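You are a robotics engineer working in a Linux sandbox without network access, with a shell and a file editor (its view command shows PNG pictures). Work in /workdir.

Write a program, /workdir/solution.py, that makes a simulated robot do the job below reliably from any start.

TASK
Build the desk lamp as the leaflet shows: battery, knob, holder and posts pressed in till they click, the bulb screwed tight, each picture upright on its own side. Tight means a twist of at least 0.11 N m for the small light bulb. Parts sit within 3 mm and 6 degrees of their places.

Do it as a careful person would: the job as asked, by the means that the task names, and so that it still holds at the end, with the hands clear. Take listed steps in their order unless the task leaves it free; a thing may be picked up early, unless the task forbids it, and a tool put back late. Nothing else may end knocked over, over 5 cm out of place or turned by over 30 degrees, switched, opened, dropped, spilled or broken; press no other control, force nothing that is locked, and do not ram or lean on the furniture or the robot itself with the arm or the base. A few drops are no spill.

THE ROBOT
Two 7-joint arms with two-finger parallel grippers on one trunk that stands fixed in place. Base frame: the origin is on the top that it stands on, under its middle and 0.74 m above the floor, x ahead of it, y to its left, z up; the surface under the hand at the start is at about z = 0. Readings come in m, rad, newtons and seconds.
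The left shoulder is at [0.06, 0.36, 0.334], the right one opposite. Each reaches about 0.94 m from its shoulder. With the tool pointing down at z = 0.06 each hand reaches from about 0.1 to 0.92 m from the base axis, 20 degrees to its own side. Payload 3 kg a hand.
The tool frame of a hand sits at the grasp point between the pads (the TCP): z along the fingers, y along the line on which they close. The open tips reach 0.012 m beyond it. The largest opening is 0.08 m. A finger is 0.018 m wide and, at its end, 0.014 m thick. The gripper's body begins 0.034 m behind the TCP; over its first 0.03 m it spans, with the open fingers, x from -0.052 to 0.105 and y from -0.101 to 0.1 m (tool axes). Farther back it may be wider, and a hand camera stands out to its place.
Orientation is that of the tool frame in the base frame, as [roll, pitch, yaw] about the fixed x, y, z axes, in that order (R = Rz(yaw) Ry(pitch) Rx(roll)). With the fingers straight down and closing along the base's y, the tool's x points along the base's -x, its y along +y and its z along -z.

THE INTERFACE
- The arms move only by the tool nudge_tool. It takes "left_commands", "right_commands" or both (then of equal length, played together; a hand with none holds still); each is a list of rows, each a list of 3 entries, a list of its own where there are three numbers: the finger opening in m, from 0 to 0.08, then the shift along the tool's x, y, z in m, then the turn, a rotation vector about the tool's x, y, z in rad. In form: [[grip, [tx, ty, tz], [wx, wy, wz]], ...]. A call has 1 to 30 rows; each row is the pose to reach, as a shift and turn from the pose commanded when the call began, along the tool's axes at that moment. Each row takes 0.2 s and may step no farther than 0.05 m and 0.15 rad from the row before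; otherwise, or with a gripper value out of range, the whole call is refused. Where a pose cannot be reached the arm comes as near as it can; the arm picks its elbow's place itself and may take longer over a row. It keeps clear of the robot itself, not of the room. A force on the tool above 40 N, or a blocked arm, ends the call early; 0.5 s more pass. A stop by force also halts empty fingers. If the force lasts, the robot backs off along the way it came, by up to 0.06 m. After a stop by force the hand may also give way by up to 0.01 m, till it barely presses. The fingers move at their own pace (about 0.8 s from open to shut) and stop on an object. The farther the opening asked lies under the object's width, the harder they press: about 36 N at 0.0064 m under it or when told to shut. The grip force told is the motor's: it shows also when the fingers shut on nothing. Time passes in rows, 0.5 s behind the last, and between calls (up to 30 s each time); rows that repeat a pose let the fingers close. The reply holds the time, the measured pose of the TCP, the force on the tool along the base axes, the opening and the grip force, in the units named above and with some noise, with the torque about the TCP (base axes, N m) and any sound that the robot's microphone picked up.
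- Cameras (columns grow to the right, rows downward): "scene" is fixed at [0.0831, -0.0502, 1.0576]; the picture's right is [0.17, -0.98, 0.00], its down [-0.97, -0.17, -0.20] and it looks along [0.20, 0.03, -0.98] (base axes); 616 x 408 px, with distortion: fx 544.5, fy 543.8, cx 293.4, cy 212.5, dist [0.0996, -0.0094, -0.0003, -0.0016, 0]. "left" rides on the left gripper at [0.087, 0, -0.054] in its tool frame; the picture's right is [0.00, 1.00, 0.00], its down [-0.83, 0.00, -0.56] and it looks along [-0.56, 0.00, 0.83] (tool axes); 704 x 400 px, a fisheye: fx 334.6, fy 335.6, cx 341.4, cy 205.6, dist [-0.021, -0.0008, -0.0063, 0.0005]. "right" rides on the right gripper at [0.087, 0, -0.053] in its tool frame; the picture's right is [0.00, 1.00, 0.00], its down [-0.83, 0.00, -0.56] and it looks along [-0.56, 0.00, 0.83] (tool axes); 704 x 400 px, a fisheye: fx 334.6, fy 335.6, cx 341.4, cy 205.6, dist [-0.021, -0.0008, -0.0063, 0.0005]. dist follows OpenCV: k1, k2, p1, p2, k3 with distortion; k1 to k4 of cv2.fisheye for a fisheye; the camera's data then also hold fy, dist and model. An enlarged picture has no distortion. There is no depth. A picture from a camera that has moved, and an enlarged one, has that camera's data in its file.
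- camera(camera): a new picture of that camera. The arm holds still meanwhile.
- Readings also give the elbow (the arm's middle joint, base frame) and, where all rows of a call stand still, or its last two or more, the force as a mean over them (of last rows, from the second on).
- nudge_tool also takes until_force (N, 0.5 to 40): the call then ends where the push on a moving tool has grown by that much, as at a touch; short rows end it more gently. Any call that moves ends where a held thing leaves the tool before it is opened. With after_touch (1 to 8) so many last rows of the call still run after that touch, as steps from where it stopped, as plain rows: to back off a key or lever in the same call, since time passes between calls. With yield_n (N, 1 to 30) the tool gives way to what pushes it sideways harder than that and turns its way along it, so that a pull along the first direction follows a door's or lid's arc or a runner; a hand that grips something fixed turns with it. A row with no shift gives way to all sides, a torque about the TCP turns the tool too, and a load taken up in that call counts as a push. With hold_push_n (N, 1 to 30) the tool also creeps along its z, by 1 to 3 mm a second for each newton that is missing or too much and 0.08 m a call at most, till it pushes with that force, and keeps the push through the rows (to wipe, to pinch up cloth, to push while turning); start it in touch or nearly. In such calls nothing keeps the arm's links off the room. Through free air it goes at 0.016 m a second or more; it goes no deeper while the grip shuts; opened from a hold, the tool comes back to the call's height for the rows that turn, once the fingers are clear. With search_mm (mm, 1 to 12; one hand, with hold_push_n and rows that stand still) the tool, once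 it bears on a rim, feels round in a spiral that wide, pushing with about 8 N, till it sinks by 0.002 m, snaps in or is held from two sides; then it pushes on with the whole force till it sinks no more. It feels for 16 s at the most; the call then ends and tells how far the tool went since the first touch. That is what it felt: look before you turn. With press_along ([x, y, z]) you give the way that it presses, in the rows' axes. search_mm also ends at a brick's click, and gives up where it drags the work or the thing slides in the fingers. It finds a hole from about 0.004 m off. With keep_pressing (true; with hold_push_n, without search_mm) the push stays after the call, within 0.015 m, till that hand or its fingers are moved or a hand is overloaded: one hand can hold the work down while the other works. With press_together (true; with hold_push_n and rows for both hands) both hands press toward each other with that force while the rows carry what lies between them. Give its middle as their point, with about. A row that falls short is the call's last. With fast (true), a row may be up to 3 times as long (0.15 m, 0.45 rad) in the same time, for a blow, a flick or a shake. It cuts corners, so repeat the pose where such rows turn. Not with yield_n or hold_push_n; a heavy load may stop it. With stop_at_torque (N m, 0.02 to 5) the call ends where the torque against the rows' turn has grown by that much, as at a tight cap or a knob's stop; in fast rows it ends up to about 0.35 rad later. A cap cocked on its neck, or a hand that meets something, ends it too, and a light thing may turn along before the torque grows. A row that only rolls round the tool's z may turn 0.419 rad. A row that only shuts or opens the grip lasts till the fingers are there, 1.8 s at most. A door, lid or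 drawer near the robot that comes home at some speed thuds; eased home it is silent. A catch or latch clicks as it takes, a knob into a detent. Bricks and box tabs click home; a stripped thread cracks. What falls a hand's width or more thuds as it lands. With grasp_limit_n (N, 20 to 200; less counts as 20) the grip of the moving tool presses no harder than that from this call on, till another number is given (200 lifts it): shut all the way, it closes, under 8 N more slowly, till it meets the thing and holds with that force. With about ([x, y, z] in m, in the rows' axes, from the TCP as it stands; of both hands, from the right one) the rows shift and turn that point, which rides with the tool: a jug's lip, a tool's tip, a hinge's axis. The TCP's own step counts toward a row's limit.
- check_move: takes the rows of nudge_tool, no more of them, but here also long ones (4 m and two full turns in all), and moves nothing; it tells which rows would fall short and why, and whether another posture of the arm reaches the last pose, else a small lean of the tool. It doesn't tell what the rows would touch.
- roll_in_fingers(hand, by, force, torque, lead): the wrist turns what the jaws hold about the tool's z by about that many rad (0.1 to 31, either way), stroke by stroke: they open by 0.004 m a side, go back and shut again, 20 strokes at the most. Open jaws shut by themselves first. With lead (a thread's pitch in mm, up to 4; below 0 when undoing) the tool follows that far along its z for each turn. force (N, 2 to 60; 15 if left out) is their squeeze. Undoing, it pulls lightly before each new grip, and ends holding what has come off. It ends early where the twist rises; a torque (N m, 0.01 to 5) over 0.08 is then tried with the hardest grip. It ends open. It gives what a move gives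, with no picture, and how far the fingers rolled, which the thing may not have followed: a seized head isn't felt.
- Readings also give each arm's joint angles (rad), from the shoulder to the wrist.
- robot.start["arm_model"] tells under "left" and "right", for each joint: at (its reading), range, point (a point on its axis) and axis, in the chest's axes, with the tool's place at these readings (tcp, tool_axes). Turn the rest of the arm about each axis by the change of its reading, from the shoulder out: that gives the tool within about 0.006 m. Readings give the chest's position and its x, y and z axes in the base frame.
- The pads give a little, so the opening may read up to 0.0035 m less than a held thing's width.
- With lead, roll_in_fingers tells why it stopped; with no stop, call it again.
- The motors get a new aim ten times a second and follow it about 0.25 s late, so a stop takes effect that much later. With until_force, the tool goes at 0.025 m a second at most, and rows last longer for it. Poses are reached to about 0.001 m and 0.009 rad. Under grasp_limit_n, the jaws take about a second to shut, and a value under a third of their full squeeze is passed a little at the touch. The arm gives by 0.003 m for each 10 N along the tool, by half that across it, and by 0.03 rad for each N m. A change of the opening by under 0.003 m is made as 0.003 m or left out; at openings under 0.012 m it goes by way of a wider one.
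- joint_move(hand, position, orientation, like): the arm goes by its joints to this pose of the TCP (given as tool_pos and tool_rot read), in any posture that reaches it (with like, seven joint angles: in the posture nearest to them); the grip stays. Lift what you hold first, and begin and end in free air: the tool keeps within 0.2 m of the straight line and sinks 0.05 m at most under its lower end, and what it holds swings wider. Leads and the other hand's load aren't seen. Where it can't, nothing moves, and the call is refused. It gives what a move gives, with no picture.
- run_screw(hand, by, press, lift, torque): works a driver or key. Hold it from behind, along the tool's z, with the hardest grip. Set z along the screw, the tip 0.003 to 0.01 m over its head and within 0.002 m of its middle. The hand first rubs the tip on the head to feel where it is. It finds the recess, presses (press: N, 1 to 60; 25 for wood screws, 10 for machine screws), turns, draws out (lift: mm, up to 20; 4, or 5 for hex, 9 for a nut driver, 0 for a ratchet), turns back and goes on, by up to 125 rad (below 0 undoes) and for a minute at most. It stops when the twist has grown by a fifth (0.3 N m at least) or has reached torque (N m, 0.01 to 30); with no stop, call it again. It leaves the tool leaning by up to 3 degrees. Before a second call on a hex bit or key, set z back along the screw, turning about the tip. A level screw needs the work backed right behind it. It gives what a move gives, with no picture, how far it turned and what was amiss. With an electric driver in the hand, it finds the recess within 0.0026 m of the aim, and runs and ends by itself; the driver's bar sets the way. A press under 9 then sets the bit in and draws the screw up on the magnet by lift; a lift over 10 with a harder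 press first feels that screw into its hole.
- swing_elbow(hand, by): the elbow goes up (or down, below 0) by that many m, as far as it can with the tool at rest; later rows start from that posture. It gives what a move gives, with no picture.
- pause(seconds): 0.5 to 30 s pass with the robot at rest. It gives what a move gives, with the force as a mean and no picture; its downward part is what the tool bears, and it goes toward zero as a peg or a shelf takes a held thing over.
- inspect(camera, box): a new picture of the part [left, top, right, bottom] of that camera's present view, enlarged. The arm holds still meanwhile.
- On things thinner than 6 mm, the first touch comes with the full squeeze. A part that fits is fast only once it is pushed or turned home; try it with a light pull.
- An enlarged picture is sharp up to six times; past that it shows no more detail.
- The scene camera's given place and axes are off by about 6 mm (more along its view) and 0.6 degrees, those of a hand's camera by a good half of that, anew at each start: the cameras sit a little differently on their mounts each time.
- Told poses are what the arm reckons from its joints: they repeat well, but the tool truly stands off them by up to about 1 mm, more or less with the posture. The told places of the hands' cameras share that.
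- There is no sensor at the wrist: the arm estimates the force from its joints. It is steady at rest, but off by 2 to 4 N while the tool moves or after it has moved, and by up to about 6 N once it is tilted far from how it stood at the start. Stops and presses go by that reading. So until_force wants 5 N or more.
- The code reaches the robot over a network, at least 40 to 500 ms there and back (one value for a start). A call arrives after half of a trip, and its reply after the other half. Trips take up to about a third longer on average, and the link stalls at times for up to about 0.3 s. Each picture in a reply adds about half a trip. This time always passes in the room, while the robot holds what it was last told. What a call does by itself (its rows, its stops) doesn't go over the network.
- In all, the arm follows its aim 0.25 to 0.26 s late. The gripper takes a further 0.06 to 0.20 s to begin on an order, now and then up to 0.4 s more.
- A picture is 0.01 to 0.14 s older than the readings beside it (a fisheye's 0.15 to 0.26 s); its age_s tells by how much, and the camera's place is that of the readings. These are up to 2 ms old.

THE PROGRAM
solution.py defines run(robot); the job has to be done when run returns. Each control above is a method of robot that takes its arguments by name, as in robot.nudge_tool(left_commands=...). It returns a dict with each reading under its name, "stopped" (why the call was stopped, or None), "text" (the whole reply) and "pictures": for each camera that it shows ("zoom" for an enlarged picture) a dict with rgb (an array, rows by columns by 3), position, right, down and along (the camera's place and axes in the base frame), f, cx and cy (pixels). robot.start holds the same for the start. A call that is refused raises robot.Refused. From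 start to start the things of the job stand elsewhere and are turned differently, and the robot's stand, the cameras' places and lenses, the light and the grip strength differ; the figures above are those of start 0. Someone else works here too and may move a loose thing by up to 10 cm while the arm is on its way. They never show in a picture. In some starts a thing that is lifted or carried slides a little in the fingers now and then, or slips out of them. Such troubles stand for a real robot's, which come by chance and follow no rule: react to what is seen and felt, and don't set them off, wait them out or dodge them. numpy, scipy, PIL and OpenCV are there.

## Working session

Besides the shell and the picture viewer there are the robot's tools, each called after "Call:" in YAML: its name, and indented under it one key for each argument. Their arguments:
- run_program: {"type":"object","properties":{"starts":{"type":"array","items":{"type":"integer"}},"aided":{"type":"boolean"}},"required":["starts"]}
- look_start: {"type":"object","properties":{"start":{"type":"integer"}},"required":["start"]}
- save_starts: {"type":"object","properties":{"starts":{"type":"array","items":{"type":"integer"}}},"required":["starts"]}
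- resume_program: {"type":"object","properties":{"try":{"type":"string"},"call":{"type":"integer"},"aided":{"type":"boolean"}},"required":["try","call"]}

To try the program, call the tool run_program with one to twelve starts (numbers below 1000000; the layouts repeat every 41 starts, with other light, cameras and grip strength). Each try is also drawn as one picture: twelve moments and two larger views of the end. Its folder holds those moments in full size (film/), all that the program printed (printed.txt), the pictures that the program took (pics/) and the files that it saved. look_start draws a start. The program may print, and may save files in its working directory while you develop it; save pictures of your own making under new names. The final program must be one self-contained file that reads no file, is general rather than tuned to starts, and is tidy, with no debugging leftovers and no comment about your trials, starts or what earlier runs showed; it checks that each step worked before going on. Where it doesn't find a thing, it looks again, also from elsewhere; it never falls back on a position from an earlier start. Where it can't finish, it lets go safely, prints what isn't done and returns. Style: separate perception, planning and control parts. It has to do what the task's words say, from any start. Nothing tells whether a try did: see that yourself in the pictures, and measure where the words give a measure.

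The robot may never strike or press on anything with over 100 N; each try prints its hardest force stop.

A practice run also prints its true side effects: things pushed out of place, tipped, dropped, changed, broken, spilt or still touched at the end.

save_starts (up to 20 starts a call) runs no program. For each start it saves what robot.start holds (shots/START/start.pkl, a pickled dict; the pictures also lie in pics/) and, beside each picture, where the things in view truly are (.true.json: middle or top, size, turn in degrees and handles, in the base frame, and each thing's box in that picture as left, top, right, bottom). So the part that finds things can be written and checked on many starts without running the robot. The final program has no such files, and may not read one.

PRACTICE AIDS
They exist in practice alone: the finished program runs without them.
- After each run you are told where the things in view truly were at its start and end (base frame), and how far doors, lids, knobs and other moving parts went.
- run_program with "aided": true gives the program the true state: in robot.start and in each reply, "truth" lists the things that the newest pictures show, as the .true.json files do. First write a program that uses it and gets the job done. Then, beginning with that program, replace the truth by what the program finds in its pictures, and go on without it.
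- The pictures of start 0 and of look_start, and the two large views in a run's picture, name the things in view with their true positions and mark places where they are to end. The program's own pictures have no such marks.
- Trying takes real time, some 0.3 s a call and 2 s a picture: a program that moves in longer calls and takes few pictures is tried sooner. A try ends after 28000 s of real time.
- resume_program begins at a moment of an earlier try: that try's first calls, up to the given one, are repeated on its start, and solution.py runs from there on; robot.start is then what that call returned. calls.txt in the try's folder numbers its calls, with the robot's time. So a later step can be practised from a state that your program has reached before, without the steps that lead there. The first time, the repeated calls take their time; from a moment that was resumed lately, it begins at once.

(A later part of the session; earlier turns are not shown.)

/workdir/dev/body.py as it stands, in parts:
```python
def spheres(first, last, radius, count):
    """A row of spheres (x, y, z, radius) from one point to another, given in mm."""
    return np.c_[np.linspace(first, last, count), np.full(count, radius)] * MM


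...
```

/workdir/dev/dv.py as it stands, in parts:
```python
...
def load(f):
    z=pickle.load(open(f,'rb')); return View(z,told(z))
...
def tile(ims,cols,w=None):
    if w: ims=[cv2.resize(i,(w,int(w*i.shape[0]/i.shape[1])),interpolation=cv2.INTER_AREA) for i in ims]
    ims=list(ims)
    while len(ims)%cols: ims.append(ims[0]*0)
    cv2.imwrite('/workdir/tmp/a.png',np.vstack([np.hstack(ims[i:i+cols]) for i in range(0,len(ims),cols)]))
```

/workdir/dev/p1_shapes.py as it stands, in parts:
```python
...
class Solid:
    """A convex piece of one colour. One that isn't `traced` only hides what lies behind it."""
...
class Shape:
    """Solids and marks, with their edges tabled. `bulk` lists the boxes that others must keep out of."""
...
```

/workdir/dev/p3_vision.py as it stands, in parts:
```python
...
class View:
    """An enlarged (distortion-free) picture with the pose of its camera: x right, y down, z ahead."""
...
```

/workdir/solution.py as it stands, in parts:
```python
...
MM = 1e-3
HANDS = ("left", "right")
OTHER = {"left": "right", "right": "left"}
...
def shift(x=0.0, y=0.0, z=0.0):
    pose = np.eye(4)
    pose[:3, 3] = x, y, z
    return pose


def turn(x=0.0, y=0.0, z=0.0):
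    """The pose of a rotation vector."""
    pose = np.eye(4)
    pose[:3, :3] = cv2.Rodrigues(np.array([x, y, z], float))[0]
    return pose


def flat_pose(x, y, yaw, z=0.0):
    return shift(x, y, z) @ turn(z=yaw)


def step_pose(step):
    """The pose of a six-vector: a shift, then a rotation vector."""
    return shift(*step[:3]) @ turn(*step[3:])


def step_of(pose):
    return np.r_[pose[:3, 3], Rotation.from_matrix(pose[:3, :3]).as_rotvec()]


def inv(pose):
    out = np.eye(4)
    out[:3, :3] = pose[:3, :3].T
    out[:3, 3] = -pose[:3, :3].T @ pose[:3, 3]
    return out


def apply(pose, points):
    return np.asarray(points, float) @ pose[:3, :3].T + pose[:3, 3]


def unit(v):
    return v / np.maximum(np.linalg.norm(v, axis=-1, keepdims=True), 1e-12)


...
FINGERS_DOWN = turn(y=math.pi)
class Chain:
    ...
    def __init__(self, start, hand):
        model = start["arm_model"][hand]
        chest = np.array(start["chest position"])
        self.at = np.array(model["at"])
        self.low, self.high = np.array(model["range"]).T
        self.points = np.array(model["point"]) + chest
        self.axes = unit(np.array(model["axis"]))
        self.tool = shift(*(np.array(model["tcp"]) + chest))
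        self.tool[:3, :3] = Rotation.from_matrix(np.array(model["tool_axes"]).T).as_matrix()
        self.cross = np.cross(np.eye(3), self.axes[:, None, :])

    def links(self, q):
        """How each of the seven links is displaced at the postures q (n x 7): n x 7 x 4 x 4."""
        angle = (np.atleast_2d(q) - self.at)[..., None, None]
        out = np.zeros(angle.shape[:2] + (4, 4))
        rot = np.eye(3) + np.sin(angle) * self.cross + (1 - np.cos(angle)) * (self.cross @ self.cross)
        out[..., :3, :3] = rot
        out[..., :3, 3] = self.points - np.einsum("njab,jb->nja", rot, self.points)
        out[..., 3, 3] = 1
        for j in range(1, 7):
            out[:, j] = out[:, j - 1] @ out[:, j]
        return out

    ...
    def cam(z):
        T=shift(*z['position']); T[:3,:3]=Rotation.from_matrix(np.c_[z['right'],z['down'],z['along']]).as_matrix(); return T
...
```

```bash
cd /workdir; cat > dev/p5_plan.py <<'EOF'


# ======================================================================================
# Planning: the robot's body, the room it has, postures and routes
# ======================================================================================

def spheres(first, last, radius, count):
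    """A row of spheres (x, y, z, radius) from one point to another, given in mm."""
    return np.c_[np.linspace(first, last, count), np.full(count, radius)] * MM


def finger_spheres(opening):
    one = np.vstack([spheres((x, y, 7), (x, y, -6), 5, 3) for x in (-4.2, 4.2) for y in (5, 9)]
                    + [spheres((x, 15, -14), (x, 21, -33), 7, 4) for x in (-4, 4)])
    one[:, 1] += opening / 2
    return np.vstack([one, one * (1, -1, 1, 1)])


PALM_SPHERES = np.vstack(
    [spheres((x, -91, -47), (x, 91, -47), 14, 15) for x in (-7, 7)]
    + [spheres((0, -83, z), (0, 83, z), 24, 9) for z in (-62, -84)]
    + [spheres((-41, y, -60), (-41, y, -79), 14, 3) for y in (-6, 6)]
    + [spheres((88, y, -55), (95, y, -62), 21, 2) for y in (-3, 3)]
    + [spheres((30, 0, -94), (72, 0, -71), 10, 5), spheres((0, -76, -122), (0, 76, -122), 30, 7),
       spheres((0, 0, -135), (0, 0, -240), 50, 5)])


def hand_spheres(opening, load=None):
    """The hand in its tool frame; `load` is the shape that it holds and that shape's pose in the tool."""
    parts = [finger_spheres(opening), PALM_SPHERES]
    for corners in load[0].bulk if load else ():
        low, high = corners.min(0), corners.max(0)
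        radius = (high - low).min() / 2
        grid = [np.linspace(a + radius, b - radius, 1 + math.ceil((b - a - 2 * radius) / max(radius, 0.012) - 1e-6))
                for a, b in zip(low, high)]
        centres = apply(load[1], np.stack(np.meshgrid(*grid), -1).reshape(-1, 3))
        parts.append(np.c_[centres, np.full(len(centres), 1.2 * radius)])
    return np.vstack(parts)


def carry(poses, balls):
    """Spheres given in a frame, for each of that frame's poses: n x spheres x 4."""
    centres = balls[:, :3] @ poses[:, :3, :3].transpose(0, 2, 1) + poses[:, None, :3, 3]
    return np.concatenate([centres, np.broadcast_to(balls[:, 3:], centres.shape[:2] + (1,))], 2)


def room_to_boxes(balls, boxes, enough=0.05):
    """For each set of spheres the least distance to the boxes (pose, corners), up to `enough`."""
    flat = balls.reshape(-1, 4)
    low, high = flat[:, :3] - flat[:, 3:] - enough, flat[:, :3] + flat[:, 3:] + enough
    room = np.full(len(flat), enough)
    for pose, corners in boxes:
        placed = apply(pose, corners)
        near = np.flatnonzero(low[:, 2] < placed[:, 2].max())
        near = near[((low[near] < placed.max(0)) & (high[near] > placed.min(0))).all(1)]
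        local = apply(inv(pose), flat[near, :3])
        beyond = np.maximum(corners.min(0) - local, local - corners.max(0))
        distance = np.linalg.norm(np.maximum(beyond, 0), axis=1) + np.minimum(beyond.max(1), 0)
        room[near] = np.minimum(room[near], distance - flat[near, 3])
    return room.reshape(balls.shape[:2]).min(1)


def room_between(a, b):
    """For each pair of sets of spheres (or one set against many) the least distance."""
    square = ((a[..., :3] ** 2).sum(-1)[..., None] + (b[..., :3] ** 2).sum(-1)[..., None, :]
              - 2 * a[..., :3] @ np.swapaxes(b[..., :3], -1, -2))
    return (np.sqrt(np.maximum(square, 0)) - a[..., 3:] - b[..., None, :, 3]).min((-1, -2))


class Chain:
    """Kinematics and bulk of one arm, from the model that the robot tells."""

    ELBOW_ROLLS = (0.0, 0.5, -0.5, 1.0, -1.0)
    JOINT_MARGIN = 0.07

    def __init__(self, start, hand):
        model = start["arm_model"][hand]
        chest = np.array(start["chest position"])
        self.at = np.array(model["at"])
        self.low, self.high = np.array(model["range"]).T
        self.points = np.array(model["point"]) + chest
        self.axes = unit(np.array(model["axis"]))
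        self.tool = shift(*(np.array(model["tcp"]) + chest))
        self.tool[:3, :3] = Rotation.from_matrix(np.array(model["tool_axes"]).T).as_matrix()
        self.cross = np.cross(np.eye(3), self.axes[:, None, :])
        self.shoulder = self.points[0]
        self.link_of, self.balls = self._link_spheres()

    def _link_spheres(self):
        point, axis = self.points, self.axes
        inward = -np.sign(self.shoulder[1]) * axis[5]
        upper = unit(point[2] - point[1])
        fore = axis[4] * np.sign(axis[4] @ (point[4] - point[3]))
        knee = point[4] - fore * (fore @ (point[4] - point[3]))
        rows = [(0, point[1] - 0.065 * axis[1], point[1] + 0.065 * axis[1], 0.07, 3),
                (1, point[1] + 0.08 * upper, point[2] - 0.05 * upper, 0.072, 3),
                (2, point[3] - 0.055 * axis[3], point[3] + 0.055 * axis[3], 0.074, 3),
                (3, knee + 0.04 * fore, knee + 0.19 * fore, 0.074, 3),
                (4, point[4] - 0.17 * fore + 0.045 * inward, point[4] + 0.085 * inward, 0.06, 4),
                (4, point[4] - 0.005 * inward, point[4] + 0.03 * inward, 0.066, 2)]
        return (np.concatenate([np.full(count, link) for link, _, _, _, count in rows]),
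                np.vstack([np.c_[np.linspace(a, b, count), np.full(count, r)] for _, a, b, r, count in rows]))

    def links(self, q):
        """How each of the seven links is displaced at the postures q (n x 7): n x 7 x 4 x 4."""
        angle = (np.atleast_2d(q) - self.at)[..., None, None]
        rot = np.eye(3) + np.sin(angle) * self.cross + (1 - np.cos(angle)) * (self.cross @ self.cross)
        out = np.zeros(angle.shape[:2] + (4, 4))
        out[..., :3, :3] = rot
        out[..., :3, 3] = self.points - (rot @ self.points[..., None])[..., 0]
        out[..., 3, 3] = 1
        for j in range(1, 7):
            out[:, j] = out[:, j - 1] @ out[:, j]
        return out

    def tool_at(self, q):
        return self.links(q)[:, 6] @ self.tool

    def spheres_at(self, q):
        links = self.links(q)[:, self.link_of]
        centres = (links[..., :3, :3] @ self.balls[:, :3, None])[..., 0] + links[..., :3, 3]
        return np.concatenate([centres, np.broadcast_to(self.balls[:, 3:], centres.shape[:2] + (1,))], 2)

    def solve(self, goals, seeds):
        """Postures for the tool poses, from the seeds and with their third joints kept; and which are valid."""
        q = np.array(np.broadcast_to(seeds, (len(goals), 7)))
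        low, high = self.low + self.JOINT_MARGIN, self.high - self.JOINT_MARGIN
        todo = np.arange(len(q))
        for _ in range(25):
            links = self.links(q[todo])
            tool = links[:, 6] @ self.tool
            rot = Rotation.from_matrix(goals[todo, :3, :3] @ tool[:, :3, :3].transpose(0, 2, 1)).as_rotvec()
            miss = np.c_[goals[todo, :3, 3] - tool[:, :3, 3], 0.3 * rot]
            axes = (links[..., :3, :3] @ self.axes[..., None])[..., 0]
            points = (links[..., :3, :3] @ self.points[..., None])[..., 0] + links[..., :3, 3]
            jac = np.concatenate([np.cross(axes, tool[:, None, :3, 3] - points), 0.3 * axes], 2)
            jac[:, 2] = 0
            step = (jac @ np.linalg.solve(jac.transpose(0, 2, 1) @ jac + 1e-4 * np.eye(6), miss[..., None]))[..., 0]
            q[todo] += step * np.minimum(1, 0.5 / (np.abs(step).max(1, keepdims=True) + 1e-9))
            q[:, :6] = np.clip(q[:, :6], low[:6], high[:6])
            todo = todo[np.linalg.norm(miss, axis=1) > 3e-4]
            if not len(todo):
                break
        valid = np.ones(len(q), bool)
        valid[todo] = False
        return q, valid

    def follow(self, paths, roll):
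        """Postures along short tool paths (n x k x 4 x 4) with the given third joint; and which are valid."""
        away = paths[:, 0, :3, 3] - 0.2 * paths[:, 0, :3, 2] - self.shoulder
        q = np.tile([0.0, -0.1, roll, 2.3, 0.0, 0.95, 0.0], (len(paths), 1))
        q[:, 0] = self.axes[0, 2] * np.arctan2(away[:, 1], away[:, 0]) - 0.8 * roll
        twist = self.tool_at(q)[:, :3, :3].transpose(0, 2, 1) @ paths[:, 0, :3, :3]
        q[:, 6] = (self.axes[6] @ self.tool[:3, 2]) * np.arctan2(twist[:, 1, 0] - twist[:, 0, 1],
                                                                 twist[:, 0, 0] + twist[:, 1, 1])
        postures, valid = np.zeros(paths.shape[:2] + (7,)), np.ones(len(paths), bool)
        middle = (self.low[6] + self.high[6]) / 2
        for k in range(paths.shape[1]):
            if valid.any():
                q[valid], valid[valid] = self.solve(paths[valid, k], q[valid])
            if k == 0:
                q[:, 6] = middle + (q[:, 6] - middle + math.pi) % (2 * math.pi) - math.pi
            postures[:, k] = q
        valid &= (np.abs(postures[..., 6] - middle) < self.high[6] - middle - 2 * self.JOINT_MARGIN).all(1)
        return postures, valid & (np.abs(np.diff(postures, axis=1)).max((1, 2), initial=0) < 0.9)

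    def strain(self, q):
        """How awkward postures are: near the joints' ends, or with the elbow or wrist rolled."""
        to_end = np.minimum(q - self.low, self.high - q)
        return np.maximum(0, 1 - to_end / 0.4).sum(-1) + 0.5 * np.abs(q[..., 2]) + 0.15 * np.abs(q[..., 4])


@dataclass
class Thing:
    shape: Shape
    pose: np.ndarray


class World:
    """Where things are believed to be, by name, and the bounds of the work top."""

    def __init__(self, shoulders):
        self.things = {}
        self.right_wall, self.back_wall = -0.52, 0.75
        self.mounts = [box((-100, 45), 110, (0, 130)), box((-300, -25), 80, (0, 900)), box((-250, 60), 260, (780, 1000))]
        self.mounts += [b + (x / MM, y / MM, 0) for x, y, _ in shoulders
                        for b in (box((-160, 72), 190, (0, 25)), box((-150, 66), 150, (0, 150)), box(120, 120, (0, 300)))]

    def walls(self):
        return [(np.eye(4), box(4, (self.right_wall - 1, self.right_wall), 4)),
                (np.eye(4), box((self.back_wall, self.back_wall + 1), 4, 4))]

    def boxes(self, skip=()):
        return (self.walls() + [(np.eye(4), b * MM) for b in self.mounts]
                + [(t.pose, b) for name, t in self.things.items() if name not in skip for b in t.shape.bulk])


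class Planner:
    """Judges tool poses and postures for one arm against the world and the other arm."""

    TABLE_GAP = 1.2 * MM

    def __init__(self, world, chains):
        self.world, self.chains = world, chains
        self.homes = {hand: chain.follow((shift(0.33, 0.95 * chain.shoulder[1], 0.47) @ FINGERS_DOWN)[None, None], 0.0)[0][0, 0]
                      for hand, chain in chains.items()}

    def hand_room(self, poses, balls, skip=()):
        """The room round a hand at tool poses; below zero where it meets a thing or the table."""
        placed = carry(poses, balls)
        height = (placed[..., 2] - 1.15 * placed[..., 3]).min(1) - self.TABLE_GAP + 0.75 * MM
        return np.where(height < 0, height, room_to_boxes(placed, self.world.boxes(skip)))

    def body(self, hand, q, balls):
        chain = self.chains[hand]
        return np.concatenate([chain.spheres_at(q), carry(chain.tool_at(q), balls)], 1)

    def arm_room(self, hand, q, other):
        """The room round an arm's links and wrist; `other` is the other arm's spheres, or None."""
        chain = self.chains[hand]
        body = self.body(hand, q, PALM_SPHERES[::2])
        links = body[:, :len(chain.balls)]
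        room = np.minimum(room_to_boxes(links[:, chain.link_of >= 2], self.world.boxes()),
                          room_to_boxes(links, self.world.walls()))
        room = np.minimum(room, (links[..., 2] - links[..., 3]).min(1))
        room = np.minimum(room, room_between(body[:, len(chain.balls) - 2:], links[:, chain.link_of <= 1]))
        return room if other is None else np.minimum(room, room_between(body, other) - 0.01)

    def postures(self, hand, paths, other=None):
        """The best postures along each short tool path, and their cost (infinite where there are none)."""
        chain = self.chains[hand]
        best, cost = np.zeros(paths.shape[:2] + (7,)), np.full(len(paths), np.inf)
        for roll in chain.ELBOW_ROLLS:
            todo = np.flatnonzero(cost > 0.5 * abs(roll) + 0.3)
            if not len(todo):
                break
            q, valid = chain.follow(paths[todo], roll)
            todo, q = todo[valid], q[valid]
            if len(todo):
                room = self.arm_room(hand, q.reshape(-1, 7), other).reshape(q.shape[:2]).min(1)
                price = np.where(room > 0.004, chain.strain(q).max(1) + np.maximum(0, 1 - room / 0.03), np.inf)
                better = price < cost[todo]
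                best[todo[better]], cost[todo[better]] = q[better], price[better]
        return best, cost

    def route(self, hand, start, goal, balls, other, skip=()):
        """Postures to pass through from start to goal, each leg straight in the joints; None if none is free."""
        chain = self.chains[hand]

        def room(q):
            placed = carry(chain.tool_at(q), balls)
            around = np.minimum(room_to_boxes(placed, self.world.boxes(skip)), (placed[..., 2] - placed[..., 3]).min(1))
            return np.minimum(np.minimum(around, room_between(placed, other)), self.arm_room(hand, q, other) + 0.015)

        def free(a, b):
            q = np.linspace(a, b, 3 + int(np.abs((b - a) * (1, 1, 1, 1, 0.6, 0.6, 0.3)).max() / 0.025))
            wanted = np.full(len(q), 0.025)
            for end, had in zip((start, goal), at_ends):
                wanted = np.minimum(wanted, had - 0.002 + 0.04 * np.abs(q - end).max(1))
            return (room(q) > wanted).all()

        def lifted(q, by):
            raised, valid = chain.solve(shift(z=by)[None] @ chain.tool_at(q), q)
            return [raised[0]] if valid[0] and chain.low[6] < raised[0, 6] < chain.high[6] else []

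        at_ends = room(np.array([start, goal]))
        home = self.homes[hand]
        vias = [[]]
        for by in (0.06, 0.13, 0.22):
            first, last = lifted(start, by), lifted(goal, by)
            vias += [first, last, first + last]
        vias += [[home], first + [home] + last]
        scatter = np.random.default_rng(0).normal(size=(60, 7)) * (0.5, 0.4, 0.3, 0.4, 0.5, 0.4, 0.6)
        for k, via in enumerate(np.clip((start + goal + home) / 3 + scatter, chain.low + 0.2, chain.high - 0.2)):
            vias.append([via] if k % 2 else lifted(start, 0.06) + [via] + lifted(goal, 0.06))
        for via in vias:
            stops = [start, *via, goal]
            if all(free(a, b) for a, b in zip(stops, stops[1:])):
                return stops[1:]
        return None
EOF
cat > dev/p6_control.py <<'EOF'


# ======================================================================================
# Control: moving the arms and taking pictures
# ======================================================================================

class Setback(Exception):
    """A step didn't work; it may be tried again."""


class Link:
    """The connection to the robot, with its latest readings."""

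    def __init__(self, robot):
        self.robot, self.reading = robot, robot.start
        self.at_rest = True

    def act(self, control, **arguments):
        try:
            self.reading = getattr(self.robot, control)(**arguments)
        except self.robot.Refused as refusal:
            raise Setback(f"{control} was refused: {refusal}") from refusal
        self.at_rest = control == "pause"
        return self.reading

    def rest(self):
        if not self.at_rest:
            self.act("pause", seconds=0.5)


class Arm:
    """One arm. `aim` is the tool pose last commanded, from which the robot counts its rows."""

    WIDE = 0.08

    def __init__(self, link, hand, chain):
        self.link, self.hand, self.chain = link, hand, chain
        self.aim, self.grip = self.pose, self.WIDE

    def read(self, name):
        return self.link.reading[f"{self.hand}_{name}"]

    @property
    def pose(self):
        pose = shift(*self.read("tool_pos"))
        pose[:3, :3] = Rotation.from_euler("xyz", self.read("tool_rot")).as_matrix()
        return pose

    @property
    def joints(self):
        return np.array(self.read("joint angles"))

    @property
    def width(self):
        return self.read("grip_width")

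    def play(self, poses, **options):
        """Runs the tool through the poses, one row each; returns the reply."""
        for first in range(0, len(poses), 30):
            batch = poses[first:first + 30]
            steps = [step_of(inv(self.aim) @ pose) for pose in batch]
            rows = [[self.grip, step[:3].tolist(), step[3:].tolist()] for step in steps]
            reply = self.link.act("nudge_tool", **{f"{self.hand}_commands": rows}, **options)
            self.aim = self.pose if reply["stopped"] else batch[-1]
            if reply["stopped"]:
                break
        return reply

    def line(self, goal, step, start=None):
        start = self.aim if start is None else start
        move = step_of(inv(start) @ goal)
        count = max(1, math.ceil(np.linalg.norm(move[:3]) / step), math.ceil(np.linalg.norm(move[3:]) / 0.1))
        return [start @ step_pose(move * k / count) for k in range(1, count + 1)]

    def glide(self, goal, step=0.025, **options):
        return self.play(self.line(goal, step), **options)

    def set_grip(self, opening, **options):
        self.grip = float(np.clip(opening, 0, self.WIDE))
        return self.play([self.aim], **options)

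    def swing(self, stops):
        """Goes by the joints through the postures, in legs short enough to stay on the planned way."""
        for stop in stops:
            start = self.joints
            legs = math.ceil(np.abs((stop - start) * (1, 1, 1, 1, 0.7, 0.7, 0.3)).max() / 0.9)
            for q in np.linspace(start, stop, legs + 1)[1:]:
                goal = self.chain.tool_at(q)[0]
                reply = self.link.act("joint_move", hand=self.hand, position=goal[:3, 3].tolist(), like=q.tolist(),
                                      orientation=Rotation.from_matrix(goal[:3, :3]).as_euler("xyz").tolist())
                self.aim = self.pose if reply["stopped"] else goal
                if reply["stopped"]:
                    raise Setback(reply["stopped"])


class Eye:
    """A hand's camera. `mount` is its pose in the tool frame, put right by calibration."""

    def __init__(self, link, arm):
        self.link, self.arm = link, arm
        self.lens = link.robot.start["pictures"][arm.hand]
        self.told_mount = inv(arm.pose) @ self.told_pose(self.lens)
        self.mount = self.told_mount

    @staticmethod
    def told_pose(picture):
        pose = shift(*picture["position"])
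        pose[:3, :3] = Rotation.from_matrix(np.c_[picture["right"], picture["down"], picture["along"]]).as_matrix()
        return pose

    def box_round(self, points, margin):
        """The part of the fisheye picture that shows the points (camera frame), with a margin in px."""
        lens, across = self.lens, np.linalg.norm(points[:, :2], axis=1, keepdims=True)
        angle = np.arctan2(across, points[:, 2:])
        bent = angle * (1 + sum(k * angle ** (2 * n + 2) for n, k in enumerate(lens["dist"])))
        pixels = points[:, :2] / np.maximum(across, 1e-9) * bent * (lens["f"], lens["fy"]) + (lens["cx"], lens["cy"])
        size = np.array(lens["rgb"].shape[1::-1])
        low = np.clip(pixels.min(0) - margin, size * (0.15, 0), size * (0.85, 1) - 60)
        high = np.clip(pixels.max(0) + margin, low + 60, size * (0.85, 1))
        return [int(v) for v in (*low, *high)]

    def snap(self, points=None, margin=12):
        """A view of the given points of the room, or a wide one."""
        self.link.rest()
        tool = self.arm.pose
        seen = box(1.4, 1.4, (1, 1)) if points is None else apply(inv(tool @ self.mount), points)
        picture = self.link.robot.inspect(camera=self.arm.hand, box=self.box_round(seen, margin))["pictures"]["zoom"]
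        view = View(picture, tool @ self.mount)
        view.tool, view.told = tool, self.told_pose(picture)
        return view
EOF
cat > dev/x_collect.py <<'EOF'
import pickle
def camera_pose(target,dist,azim,off):
    return shift(*target)@turn(z=azim)@turn(y=-off)@shift(z=dist)@FINGERS_DOWN@turn(z=math.pi/2)
def run(robot):
    np.set_printoptions(precision=3,suppress=True,linewidth=160)
    link=Link(robot); C={h:Chain(robot.start,h) for h in HANDS}; A={h:Arm(link,h,C[h]) for h in HANDS}; E={h:Eye(link,A[h]) for h in HANDS}
    W=World([c.shoulder for c in C.values()]); P=Planner(W,C)
    for h in HANDS: A[h].glide(shift(-.05,0,.42-A[h].pose[2,3])@A[h].aim,.045)
    W.things['all']=Thing(Shape(Solid(box((100,600),1100,(0,140))),bulk=[box((100,600),1100,(0,140)),box((600,800),1100,(0,270))]),np.eye(4))
    T={}
    def note(r):
        for t in r.get('truth') or []: T[t['name']+('' if 'post' not in t['name'] else str(t['centre']))]=t
    note(robot.start)
    def other(h): o=OTHER[h]; return P.body(o,A[o].joints,hand_spheres(.08))[0]
    def goq(h,q):
        r=P.route(h,A[h].joints,q,hand_spheres(.08),other(h))
        if r is None: print('no route'); return False
        A[h].swing(r); return True
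    def go(h,cam):
        tool=cam@inv(E[h].mount)
        q,c=P.postures(h,tool[None,None],other(h))
        if not np.isfinite(c[0]) or P.hand_room(tool[None],hand_spheres(.08))[0]<.005: print('no',h,c); return False
        return goq(h,q[0,0])
    out=[]
    def snap(h,name,pts=None):
        v=E[h].snap(pts); out.append(dict(name=name,hand=h,rgb=v.rgb,f=v.f,cx=v.centre[0],cy=v.centre[1],tool=v.tool,told=v.told,mount=E[h].told_mount,width=A[h].width))
    for h in HANDS: goq(h,P.homes[h])
    for h,ys in (('right',(-.25,-.05)),('left',(.33,.1))):
        for y,off in zip(ys,(0,.2)):
            if go(h,camera_pose((.33+off*.5,y,0),.55,0,off)): snap(h,'survey')
        note(robot.camera(camera=h))
        b=T['lamp base']; B=flat_pose(*b['centre'][:2],math.radians(b['yaw']))
        az0=-.9 if h=='left' else .9
        for az,off,d in [(0,.6,.30),(-1.3,.6,.30),(1.3,.6,.3),(0,0,.3),(2.4,.5,.33),(-2.4,.3,.38)]:
            if go(h,camera_pose(B[:3,3],d,az0+az,off)): snap(h,'base',apply(B,BASE.corners))
        if CLOSE:
            for n,t in T.items():
                if (t['centre'][1]>.1)!=(h=='left') or n in('lamp base','lamp leaflet') or ('post' in n and 'post' in ''.join(o['name'] for o in out)) or 'tree' in n or 'star' in n: continue
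                c=np.array(t['centre']); r=max(t['size'])/2+.005
                for az,off in [(0,.7),(1.6,.7),(-1.6,.7),(2.8,.6),(0,0)]:
                    if go(h,camera_pose(c,.33,az,off)): snap(h,n,c+box(2*r,2*r,t['size'][2])*.8)
        goq(h,P.homes[h])
    pickle.dump((out,T),open('views.pkl','wb'))
EOF
cat > dev/build.sh <<'EOF'
#!/bin/bash
# usage: build.sh extra-files...
cd /workdir/dev; cat p[0-6]_*.py "$@" > ../solution.py; python3 -m py_compile ../solution.py
EOF
chmod +x dev/build.sh; echo "CLOSE=True" > dev/x_flag.py; dev/build.sh x_flag.py x_collect.py
```

```text
(no output)
```

Call:
run_program:
  starts: [12]
  aided: true

```text
start 12: the program ran to its end; ended at 226 s after 149 calls; force stops 0; side effects: none; picture: runs/007_start12/film.png
truly, at the start (base frame, m): lamp base middle [0.357, 0.023, 0.018], turned -89.0 degrees; green tree panel middle [0.397, 0.411, 0.059], turned -71.0 degrees; blue rocket panel middle [0.45, 0.256, 0.059], turned -71.0 degrees; yellow star panel middle [0.476, 0.178, 0.059], turned -71.0 degrees; red heart panel middle [0.421, 0.333, 0.059], turned -71.0 degrees; lamp roof middle [0.112, 0.18, 0.012], turned -89.0 degrees; corner post middle [0.313, -0.138, 0.072], turned -83.0 degrees; corner post middle [0.32, -0.19, 0.072], turned -83.0 degrees; corner post middle [0.327, -0.241, 0.072], turned -83.0 degrees; corner post middle [0.333, -0.293, 0.072], turned -83.0 degrees; bulb holder middle [0.493, -0.157, 0.014], turned -25.0 degrees; small light bulb middle [0.508, -0.03, 0.014], turned -29.0 degrees; lamp battery middle [0.204, 0.085, 0.009], turned 10.0 degrees; dimmer knob middle [0.222, 0.017, 0.009], turned 151.0 degrees; lamp leaflet middle [0.667, 0.0, 0.133],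 turned -90.0 degrees; panel stand middle [0.435, 0.294, 0.01], turned -71.0 degrees
truly, at the end (base frame, m): lamp base middle [0.357, 0.023, 0.018], turned -89.0 degrees; green tree panel middle [0.397, 0.411, 0.059], turned -71.0 degrees; blue rocket panel middle [0.45, 0.256, 0.059], turned -71.0 degrees; yellow star panel middle [0.476, 0.178, 0.059], turned -71.0 degrees; red heart panel middle [0.421, 0.333, 0.059], turned -71.0 degrees; lamp roof middle [0.112, 0.18, 0.012], turned -89.0 degrees; corner post middle [0.313, -0.138, 0.072], turned -83.0 degrees; corner post middle [0.32, -0.19, 0.072], turned -83.0 degrees; corner post middle [0.327, -0.241, 0.072], turned -83.0 degrees; corner post middle [0.333, -0.293, 0.072], turned -83.0 degrees; bulb holder middle [0.493, -0.157, 0.014], turned -25.0 degrees; small light bulb middle [0.508, -0.03, 0.014], turned -29.0 degrees; lamp battery middle [0.204, 0.085, 0.009], turned 10.0 degrees; dimmer knob middle [0.222, 0.017, 0.009], turned 151.0 degrees
no right [inf]
no right [inf]
no right [inf]
no right [0.148]
no right [inf]
no right [0.049]
no right [0.065]
no right [0.022]
no right [1.344]
no right [0.]
no right [0.041]
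no right [inf]
no right [inf]
no left [inf]
no left [inf]
no left [inf]
no left [inf]
no left [inf]
no left [inf]
no left [inf]
no left [0.059]
```

```bash
cd /workdir; ls; ls dev runs; wc -l dev/*.py; cat dev/build.sh; cat dev/p0_geo.py dev/p1_shapes.py dev/p2_kit.py
```

```text
__pycache__
dev
pics
runs
shots
solution.py
start0
tmp
dev:
body.py
build.sh
dv.py
exlib.py
kin.py
leaf.py
mont.py
p0_geo.py
p1_shapes.py
p2_kit.py
p3_vision.py
p5_plan.py
p6_control.py
t1.py
x_collect.py
x_flag.py

runs:
002_start0
003_start0
004_start0
005_start5
005_start6
005_start9
006_start0
007_start12
   37 dev/body.py
   30 dev/dv.py
   39 dev/exlib.py
   44 dev/kin.py
   26 dev/leaf.py
   10 dev/mont.py
   74 dev/p0_geo.py
   78 dev/p1_shapes.py
   19 dev/p2_kit.py
  130 dev/p3_vision.py
  280 dev/p5_plan.py
  130 dev/p6_control.py
   13 dev/t1.py
   43 dev/x_collect.py
    1 dev/x_flag.py
  954 total
#!/bin/bash
# usage: build.sh extra-files...
cd /workdir/dev; cat p[0-6]_*.py "$@" > ../solution.py; python3 -m py_compile ../solution.py
import math
from dataclasses import dataclass, field

import cv2
import numpy as np
from scipy.spatial import ConvexHull
from scipy.spatial.transform import Rotation

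MM = 1e-3
HANDS = ("left", "right")
OTHER = {"left": "right", "right": "left"}


# ======================================================================================
# Geometry: poses are 4 x 4 matrices, lengths are metres, angles are radians
# ======================================================================================

def shift(x=0.0, y=0.0, z=0.0):
    pose = np.eye(4)
    pose[:3, 3] = x, y, z
    return pose


def turn(x=0.0, y=0.0, z=0.0):
    """The pose of a rotation vector."""
    pose = np.eye(4)
    pose[:3, :3] = cv2.Rodrigues(np.array([x, y, z], float))[0]
    return pose


def flat_pose(x, y, yaw, z=0.0):
    return shift(x, y, z) @ turn(z=yaw)


def step_pose(step):
    """The pose of a six-vector: a shift, then a rotation vector."""
    return shift(*step[:3]) @ turn(*step[3:])


def step_of(pose):
    return np.r_[pose[:3, 3], Rotation.from_matrix(pose[:3, :3]).as_rotvec()]


def inv(pose):
    out = np.eye(4)
    out[:3, :3] = pose[:3, :3].T
    out[:3, 3] = -pose[:3, :3].T @ pose[:3, 3]
    return out


def apply(pose, points):
    return np.asarray(points, float) @ pose[:3, :3].T + pose[:3, 3]


def unit(v):
    return v / np.maximum(np.linalg.norm(v, axis=-1, keepdims=True), 1e-12)


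def gap(a, b):
    """Distance and angle between two poses."""
    step = step_of(inv(a) @ b)
    return float(np.linalg.norm(step[:3])), float(np.linalg.norm(step[3:]))


def yaw_of(pose):
    return math.atan2(pose[1, 0], pose[0, 0])


def lean_of(pose):
    """Angle between a pose's z axis and the vertical."""
    return math.acos(np.clip(pose[2, 2], -1, 1))


FINGERS_DOWN = turn(y=math.pi)


# ======================================================================================
# Shapes: what things look like and how much room they take (drawn in mm)
# ======================================================================================

WOOD, DARK, WHITE, RED, BLUE, YELLOW, GREEN, TABLE, ANY = range(9)


def box(x, y, z):
    """Corners of a box; each argument is a range, or a width about zero."""
    spans = [(-a / 2, a / 2) if np.isscalar(a) else a for a in (x, y, z)]
    return np.array([(a, b, c) for a in spans[0] for b in spans[1] for c in spans[2]], float)


def ring(radius, z, x=0.0, y=0.0, sides=36):
    angle = np.arange(sides) * 2 * math.pi / sides
    return np.c_[x + radius * np.cos(angle), y + radius * np.sin(angle), np.full(sides, z)]


def square(width, z, x=0.0, y=0.0):
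    return np.array([(-1, -1, 0), (1, -1, 0), (1, 1, 0), (-1, 1, 0)]) * width / 2 + (x, y, z)


def lathe(*profile, x=0.0, y=0.0):
    """Points of a round body from (radius, height) pairs."""
    return np.vstack([ring(radius, z, x, y) for radius, z in profile])


class Solid:
    """A convex piece of one colour. One that isn't `traced` only hides what lies behind it."""

    def __init__(self, points, colour=ANY, traced=True):
        self.points, self.colour = np.asarray(points, float) * MM, colour
        hull = ConvexHull(self.points)
        self.planes = np.unique(hull.equations.round(7), axis=0)
        normals = hull.equations[:, :3]
        self.edges = [(*self.points[np.delete(hull.simplices[i], k)], normals[i], normals[j])
                      for i, near in enumerate(hull.neighbors) for k, j in enumerate(near)
                      if traced and j > i and normals[i] @ normals[j] < 1 - 1e-6]


class Mark:
    """A hole or a print on a face of a solid, given by its rim."""

    def __init__(self, rim, colour=DARK):
        self.points, self.colour = np.asarray(rim, float) * MM, colour
        normal = unit(np.cross(self.points[1] - self.points[0], self.points[2] - self.points[1]))
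        self.edges = [(a, b, normal, -normal) for a, b in zip(self.points, np.roll(self.points, -1, 0))]


class Shape:
    """Solids and marks, with their edges tabled. `bulk` lists the boxes that others must keep out of."""

    def __init__(self, *pieces, bulk=None):
        self.pieces = pieces
        self.solids = [p for p in pieces if isinstance(p, Solid)]
        self.points = np.vstack([p.points for p in self.solids])
        self.low, self.high = self.points.min(0), self.points.max(0)
        self.middle = (self.low + self.high) / 2
        self.radius = float(np.linalg.norm(self.points - self.middle, axis=1).max())
        self.corners = box(*zip(self.low, self.high))
        self.bulk = [np.array(b) * MM for b in bulk] if bulk else [self.corners]
        self.planes = np.vstack([p.planes for p in self.solids])
        self.first_plane = np.cumsum([0] + [len(p.planes) for p in self.solids[:-1]])
        self.edges = np.array([e for p in pieces for e in p.edges]).reshape(-1, 4, 3)
        self.inside = np.array([p.points.mean(0) for p in pieces for _ in p.edges]).reshape(-1, 3)
        self.colour = np.array([p.colour for p in pieces for _ in p.edges], int)
        self.sharp = np.einsum("ij,ij->i", self.edges[:, 2], self.edges[:, 3]) < 0.5

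    def hides(self, eye, points, slack=0.0):
        """Which of the points can't be seen from the eye (all in the shape's frame)."""
        start = self.planes[:, :3] @ eye + self.planes[:, 3] + 0.08 * MM - slack
        rate = (points - eye) @ self.planes[:, :3].T
        crossing = -start / np.where(np.abs(rate) < 1e-12, 1e-12, rate)
        enter = np.maximum.reduceat(np.where(rate < 0, crossing, 0), self.first_plane, axis=1)
        leave = np.minimum.reduceat(np.where(rate < 0, 1, crossing), self.first_plane, axis=1)
        return (enter < np.minimum(leave, 1)).any(1)


# ---- the kit ----
LAMP_AXIS_Y = 30.0
POST_HOLES = [(x, LAMP_AXIS_Y + y) for y in (40, -40) for x in (-40, 40)]
CLIP_X, SHAFT_X, FRONT_Y = -25.0, 36.0, -58.0

def _clip():
    ends = [box((CLIP_X + s * 24.9, CLIP_X + s * 27.9), (FRONT_Y - 17, FRONT_Y + 17), (18, 28)) for s in (-1, 1)]
    sides = [box((CLIP_X + s * 12, CLIP_X + s * 24.9), (FRONT_Y + t * 13.9, FRONT_Y + t * 16.9), (18, 28))
             for s in (-1, 1) for t in (-1, 1)]
    return ends + sides

BASE = Shape(
    Solid(box(120, 180, (0, 18)), WOOD),
    *[Mark(square(11, 18, x, y)) for x, y in POST_HOLES], Mark(square(15, 18, 0, LAMP_AXIS_Y)),
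    *[Solid(wall, DARK) for wall in _clip()],
    Solid(lathe((8, 18), (8, 22), x=SHAFT_X, y=FRONT_Y)),
    Solid(lathe((3, 22), (3, 34), (2, 35), x=SHAFT_X, y=FRONT_Y)))
```

```bash
cd /workdir; cat dev/p3_vision.py dev/dv.py
```

```text
# ======================================================================================
# Perception: pictures, and fitting shapes to them
# ======================================================================================

class View:
    """An enlarged (distortion-free) picture with the pose of its camera: x right, y down, z ahead."""

    def __init__(self, picture, pose):
        self.rgb, self.pose = picture["rgb"], pose
        self.f, self.centre = picture["f"], np.array([picture["cx"], picture["cy"]])
        self.size = np.array(self.rgb.shape[1::-1])
        self.log = np.log(self.rgb.astype(np.float32) + 12)
        self._blurred = {}

    def blurred(self, sigma):
        if sigma not in self._blurred:
            self._blurred[sigma] = cv2.GaussianBlur(self.log, (0, 0), sigma)
        return self._blurred[sigma]

    def pixels(self, points):
        """Where points given in the camera's frame appear."""
        return self.f * points[..., :2] / np.maximum(points[..., 2:], 1e-3) + self.centre

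    def shows(self, pixels, border=3):
        return ((pixels > border) & (pixels < self.size - 1 - border)).all(-1)


def pick(image, pixels):
    """The image's values at sub-pixel places (a 2-d array of them)."""
    return cv2.remap(image, pixels.astype(np.float32), None, cv2.INTER_LINEAR, borderMode=cv2.BORDER_REPLICATE)


@dataclass
class Outline:
    points: np.ndarray
    pixels: np.ndarray
    normals: np.ndarray
    edge: np.ndarray
    rim: np.ndarray


def outline(view, shape, pose, blockers=(), count=400):
    """Samples of the shape's visible edges. The poses are in the camera's frame."""
    eye = inv(pose)[:3, 3]
    a, b = shape.edges[:, 0], shape.edges[:, 1]
    front = np.einsum("ij,ikj->ik", eye - a, shape.edges[:, 2:]) > 0
    rim = front[:, 0] != front[:, 1]
    edges = np.flatnonzero(rim | (front[:, 0] & shape.sharp))
    ends = view.pixels(apply(pose, shape.edges[edges, :2]))
    length = np.minimum(np.linalg.norm(ends[:, 1] - ends[:, 0], axis=1), 3000)
    total = np.cumsum(length)
    at = np.arange(1, total[-1], min(max(total[-1] / count, 2.5), 12))
    which = np.searchsorted(total, at)
    edge = edges[which]
    points = b[edge] + ((total[which] - at) / length[which])[:, None] * (a[edge] - b[edge])
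    seen = apply(pose, points)
    pixels = view.pixels(seen)
    keep = view.shows(pixels) & (seen[:, 2] > 0.02)
    for other, other_pose, slack in [(shape, pose, 0.0), *blockers]:
        back = inv(other_pose)
        if keep.any():
            keep[keep] = ~other.hides(back[:3, 3], apply(back, seen[keep]), slack)
    edge, points, pixels = edge[keep], points[keep], pixels[keep]
    along = unit(view.pixels(apply(pose, points + 1e-4 * unit(b[edge] - a[edge]))) - pixels)
    normals = along[:, ::-1] * (1, -1)
    inward = view.pixels(apply(pose, points + 1e-4 * unit(shape.inside[edge] - points))) - pixels
    normals *= np.where((inward * normals).sum(1) > 0, -1, 1)[:, None]
    return Outline(points, pixels, normals, edge, rim[edge])


def find_edges(view, line, colours, reach):
    """For each sample of an outline: how far outward the picture's edge lies (px), and how clear it is."""
    step = max(1.0, reach / 8)
    steps = np.arange(-math.ceil(reach / step) - 3, math.ceil(reach / step) + 4) * step
    image = view.blurred(0.7 if step < 2 else 1.5 if step < 4 else 3.0)
    places = line.pixels[:, None] + steps[:, None] * line.normals[:, None]
    sideways = 2 * step * line.normals[:, None, ::-1] * (1, -1)
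    profile = sum(pick(image, places + k * sideways) for k in (-1, 0, 1)) / 3
    change = profile[:, 2:] - profile[:, :-2]
    tone = change.mean(2, keepdims=True)
    slope = np.sqrt(tone[..., 0] ** 2 + 4 * ((change - tone) ** 2).mean(2))
    before, here, after = slope[:, 1:-3], slope[:, 2:-2], slope[:, 3:-1]
    clear = here ** 2 / (here ** 2 + 0.07 ** 2) * ((here >= before) & (here > after))
    merit = clear * np.sqrt(here) * np.exp(-0.7 * (steps[3:-3] / reach) ** 2)
    best, rows = merit.argmax(1), np.arange(len(merit))
    before, here, after = before[rows, best], here[rows, best], after[rows, best]
    fine = np.clip(0.5 * (after - before) / np.maximum(2 * here - before - after, 1e-6), -0.5, 0.5)
    return steps[3:-3][best] + fine * step, clear[rows, best]


@dataclass
class Sighting:
    """A shape in a view. `place` gives its pose in the camera's frame for the unknowns of a fit."""
    view: View
    shape: Shape
    place: object
    blockers: list = field(default_factory=list)


def adjust(sightings, spread, reaches):
    """Finds the unknowns (zero, give or take `spread`) that lay the sighted shapes on the pictures' edges.

    `reaches` are the distances (m) within which edges are looked for, round by round. Returns the
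    unknowns, their remaining spread, and per sighting the share of its outline that was matched."""
    spread = np.asarray(spread, float)
    x = np.zeros(len(spread))
    for reach in reaches:
        found = []
        for s in sightings:
            pose = s.place(x)
            line = outline(s.view, s.shape, pose, s.blockers)
            if len(line.points) > 5:
                scale = s.view.f / apply(pose, line.points)[:, 2].mean()
                window = float(np.clip(reach * scale, 2.0, 60.0))
                offset, clear = find_edges(s.view, line, s.shape.colour[line.edge], window)
                found.append((s, line, line.pixels + offset[:, None] * line.normals, clear, window))
        for _ in range(3):
            gram, pull = np.diag(spread ** -2), -x / spread ** 2
            for s, line, target, clear, window in found:
                def miss(x):
                    return ((target - s.view.pixels(apply(s.place(x), line.points))) * line.normals).sum(1)
                now = miss(x)
                jac = np.stack([(now - miss(x + d)) * 1e5 for d in 1e-5 * np.eye(len(x))], 1)
                weight = clear * np.where(line.rim, 1, 0.4) / (1 + (now / (0.35 * window)) ** 2) ** 2 / window ** 2
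                gram += jac.T @ (jac * weight[:, None])
                pull += jac.T @ (now * weight)
            x = x + np.linalg.solve(gram, pull)
    return x, np.sqrt(np.diag(np.linalg.inv(gram))), [0 for s in sightings]
import pickle,json,glob,sys,time
for _f in ['p0_geo','p1_shapes','p2_kit','p3_vision']: exec(open(f'/workdir/dev/{_f}.py').read())
np.set_printoptions(precision=2,suppress=True,linewidth=170)
def told(z):
    T=shift(*z['position']); T[:3,:3]=Rotation.from_matrix(np.c_[z['right'],z['down'],z['along']]).as_matrix(); return T
def load(f):
    z=pickle.load(open(f,'rb')); return View(z,told(z))
def overlay(view,items,gain=1.8,im=None,k=1):
    if im is None:
        im=np.clip(view.rgb[...,::-1]*gain,0,255).astype('u1').copy()
        if k!=1: im=cv2.resize(im,None,fx=k,fy=k,interpolation=cv2.INTER_CUBIC)
    for shape,pose,*b in items:
        L=outline(view,shape,pose,b[0] if b else (),900)
        for p,r in zip(L.pixels,L.rim): cv2.circle(im,tuple((((p+.5)*k-.5)*16).round().astype(int)),12,(0,255,255) if r else (255,0,255),-1,cv2.LINE_AA,4)
    return im
def report(view,shape,pose,reach=1e-3,b=()):
    L=outline(view,shape,pose,b,1500); z=apply(pose,L.points)[:,2]
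    off,cl=find_edges(view,L,shape.colour[L.edge],max(2,reach*view.f/z.mean()))
    for e in np.unique(L.edge):
        m=(L.edge==e)&(cl>.5)
        if m.sum()>=4: print('  ',shape.edges[e,0]*1e3,shape.edges[e,1]*1e3,'rim' if L.rim[m][0] else '   ',m.sum(),'%.2f'%np.median(off[m]*z[m]/view.f*1e3))
def fit6(view,shape,T,spread=(.005,)*3+(.03,)*3,reaches=(5e-3,3e-3,1.5e-3,.7e-3,.4e-3,.4e-3),b=()):
    P=inv(view.pose)@T
    x,sd,sc=adjust([Sighting(view,shape,lambda x:P@step_pose(x),list(b))],spread,reaches)
    return P@step_pose(x),x,sd
def tile(ims,cols,w=None):
    if w: ims=[cv2.resize(i,(w,int(w*i.shape[0]/i.shape[1])),interpolation=cv2.INTER_AREA) for i in ims]
    ims=list(ims)
    while len(ims)%cols: ims.append(ims[0]*0)
    cv2.imwrite('/workdir/tmp/a.png',np.vstack([np.hstack(ims[i:i+cols]) for i in range(0,len(ims),cols)]))
```

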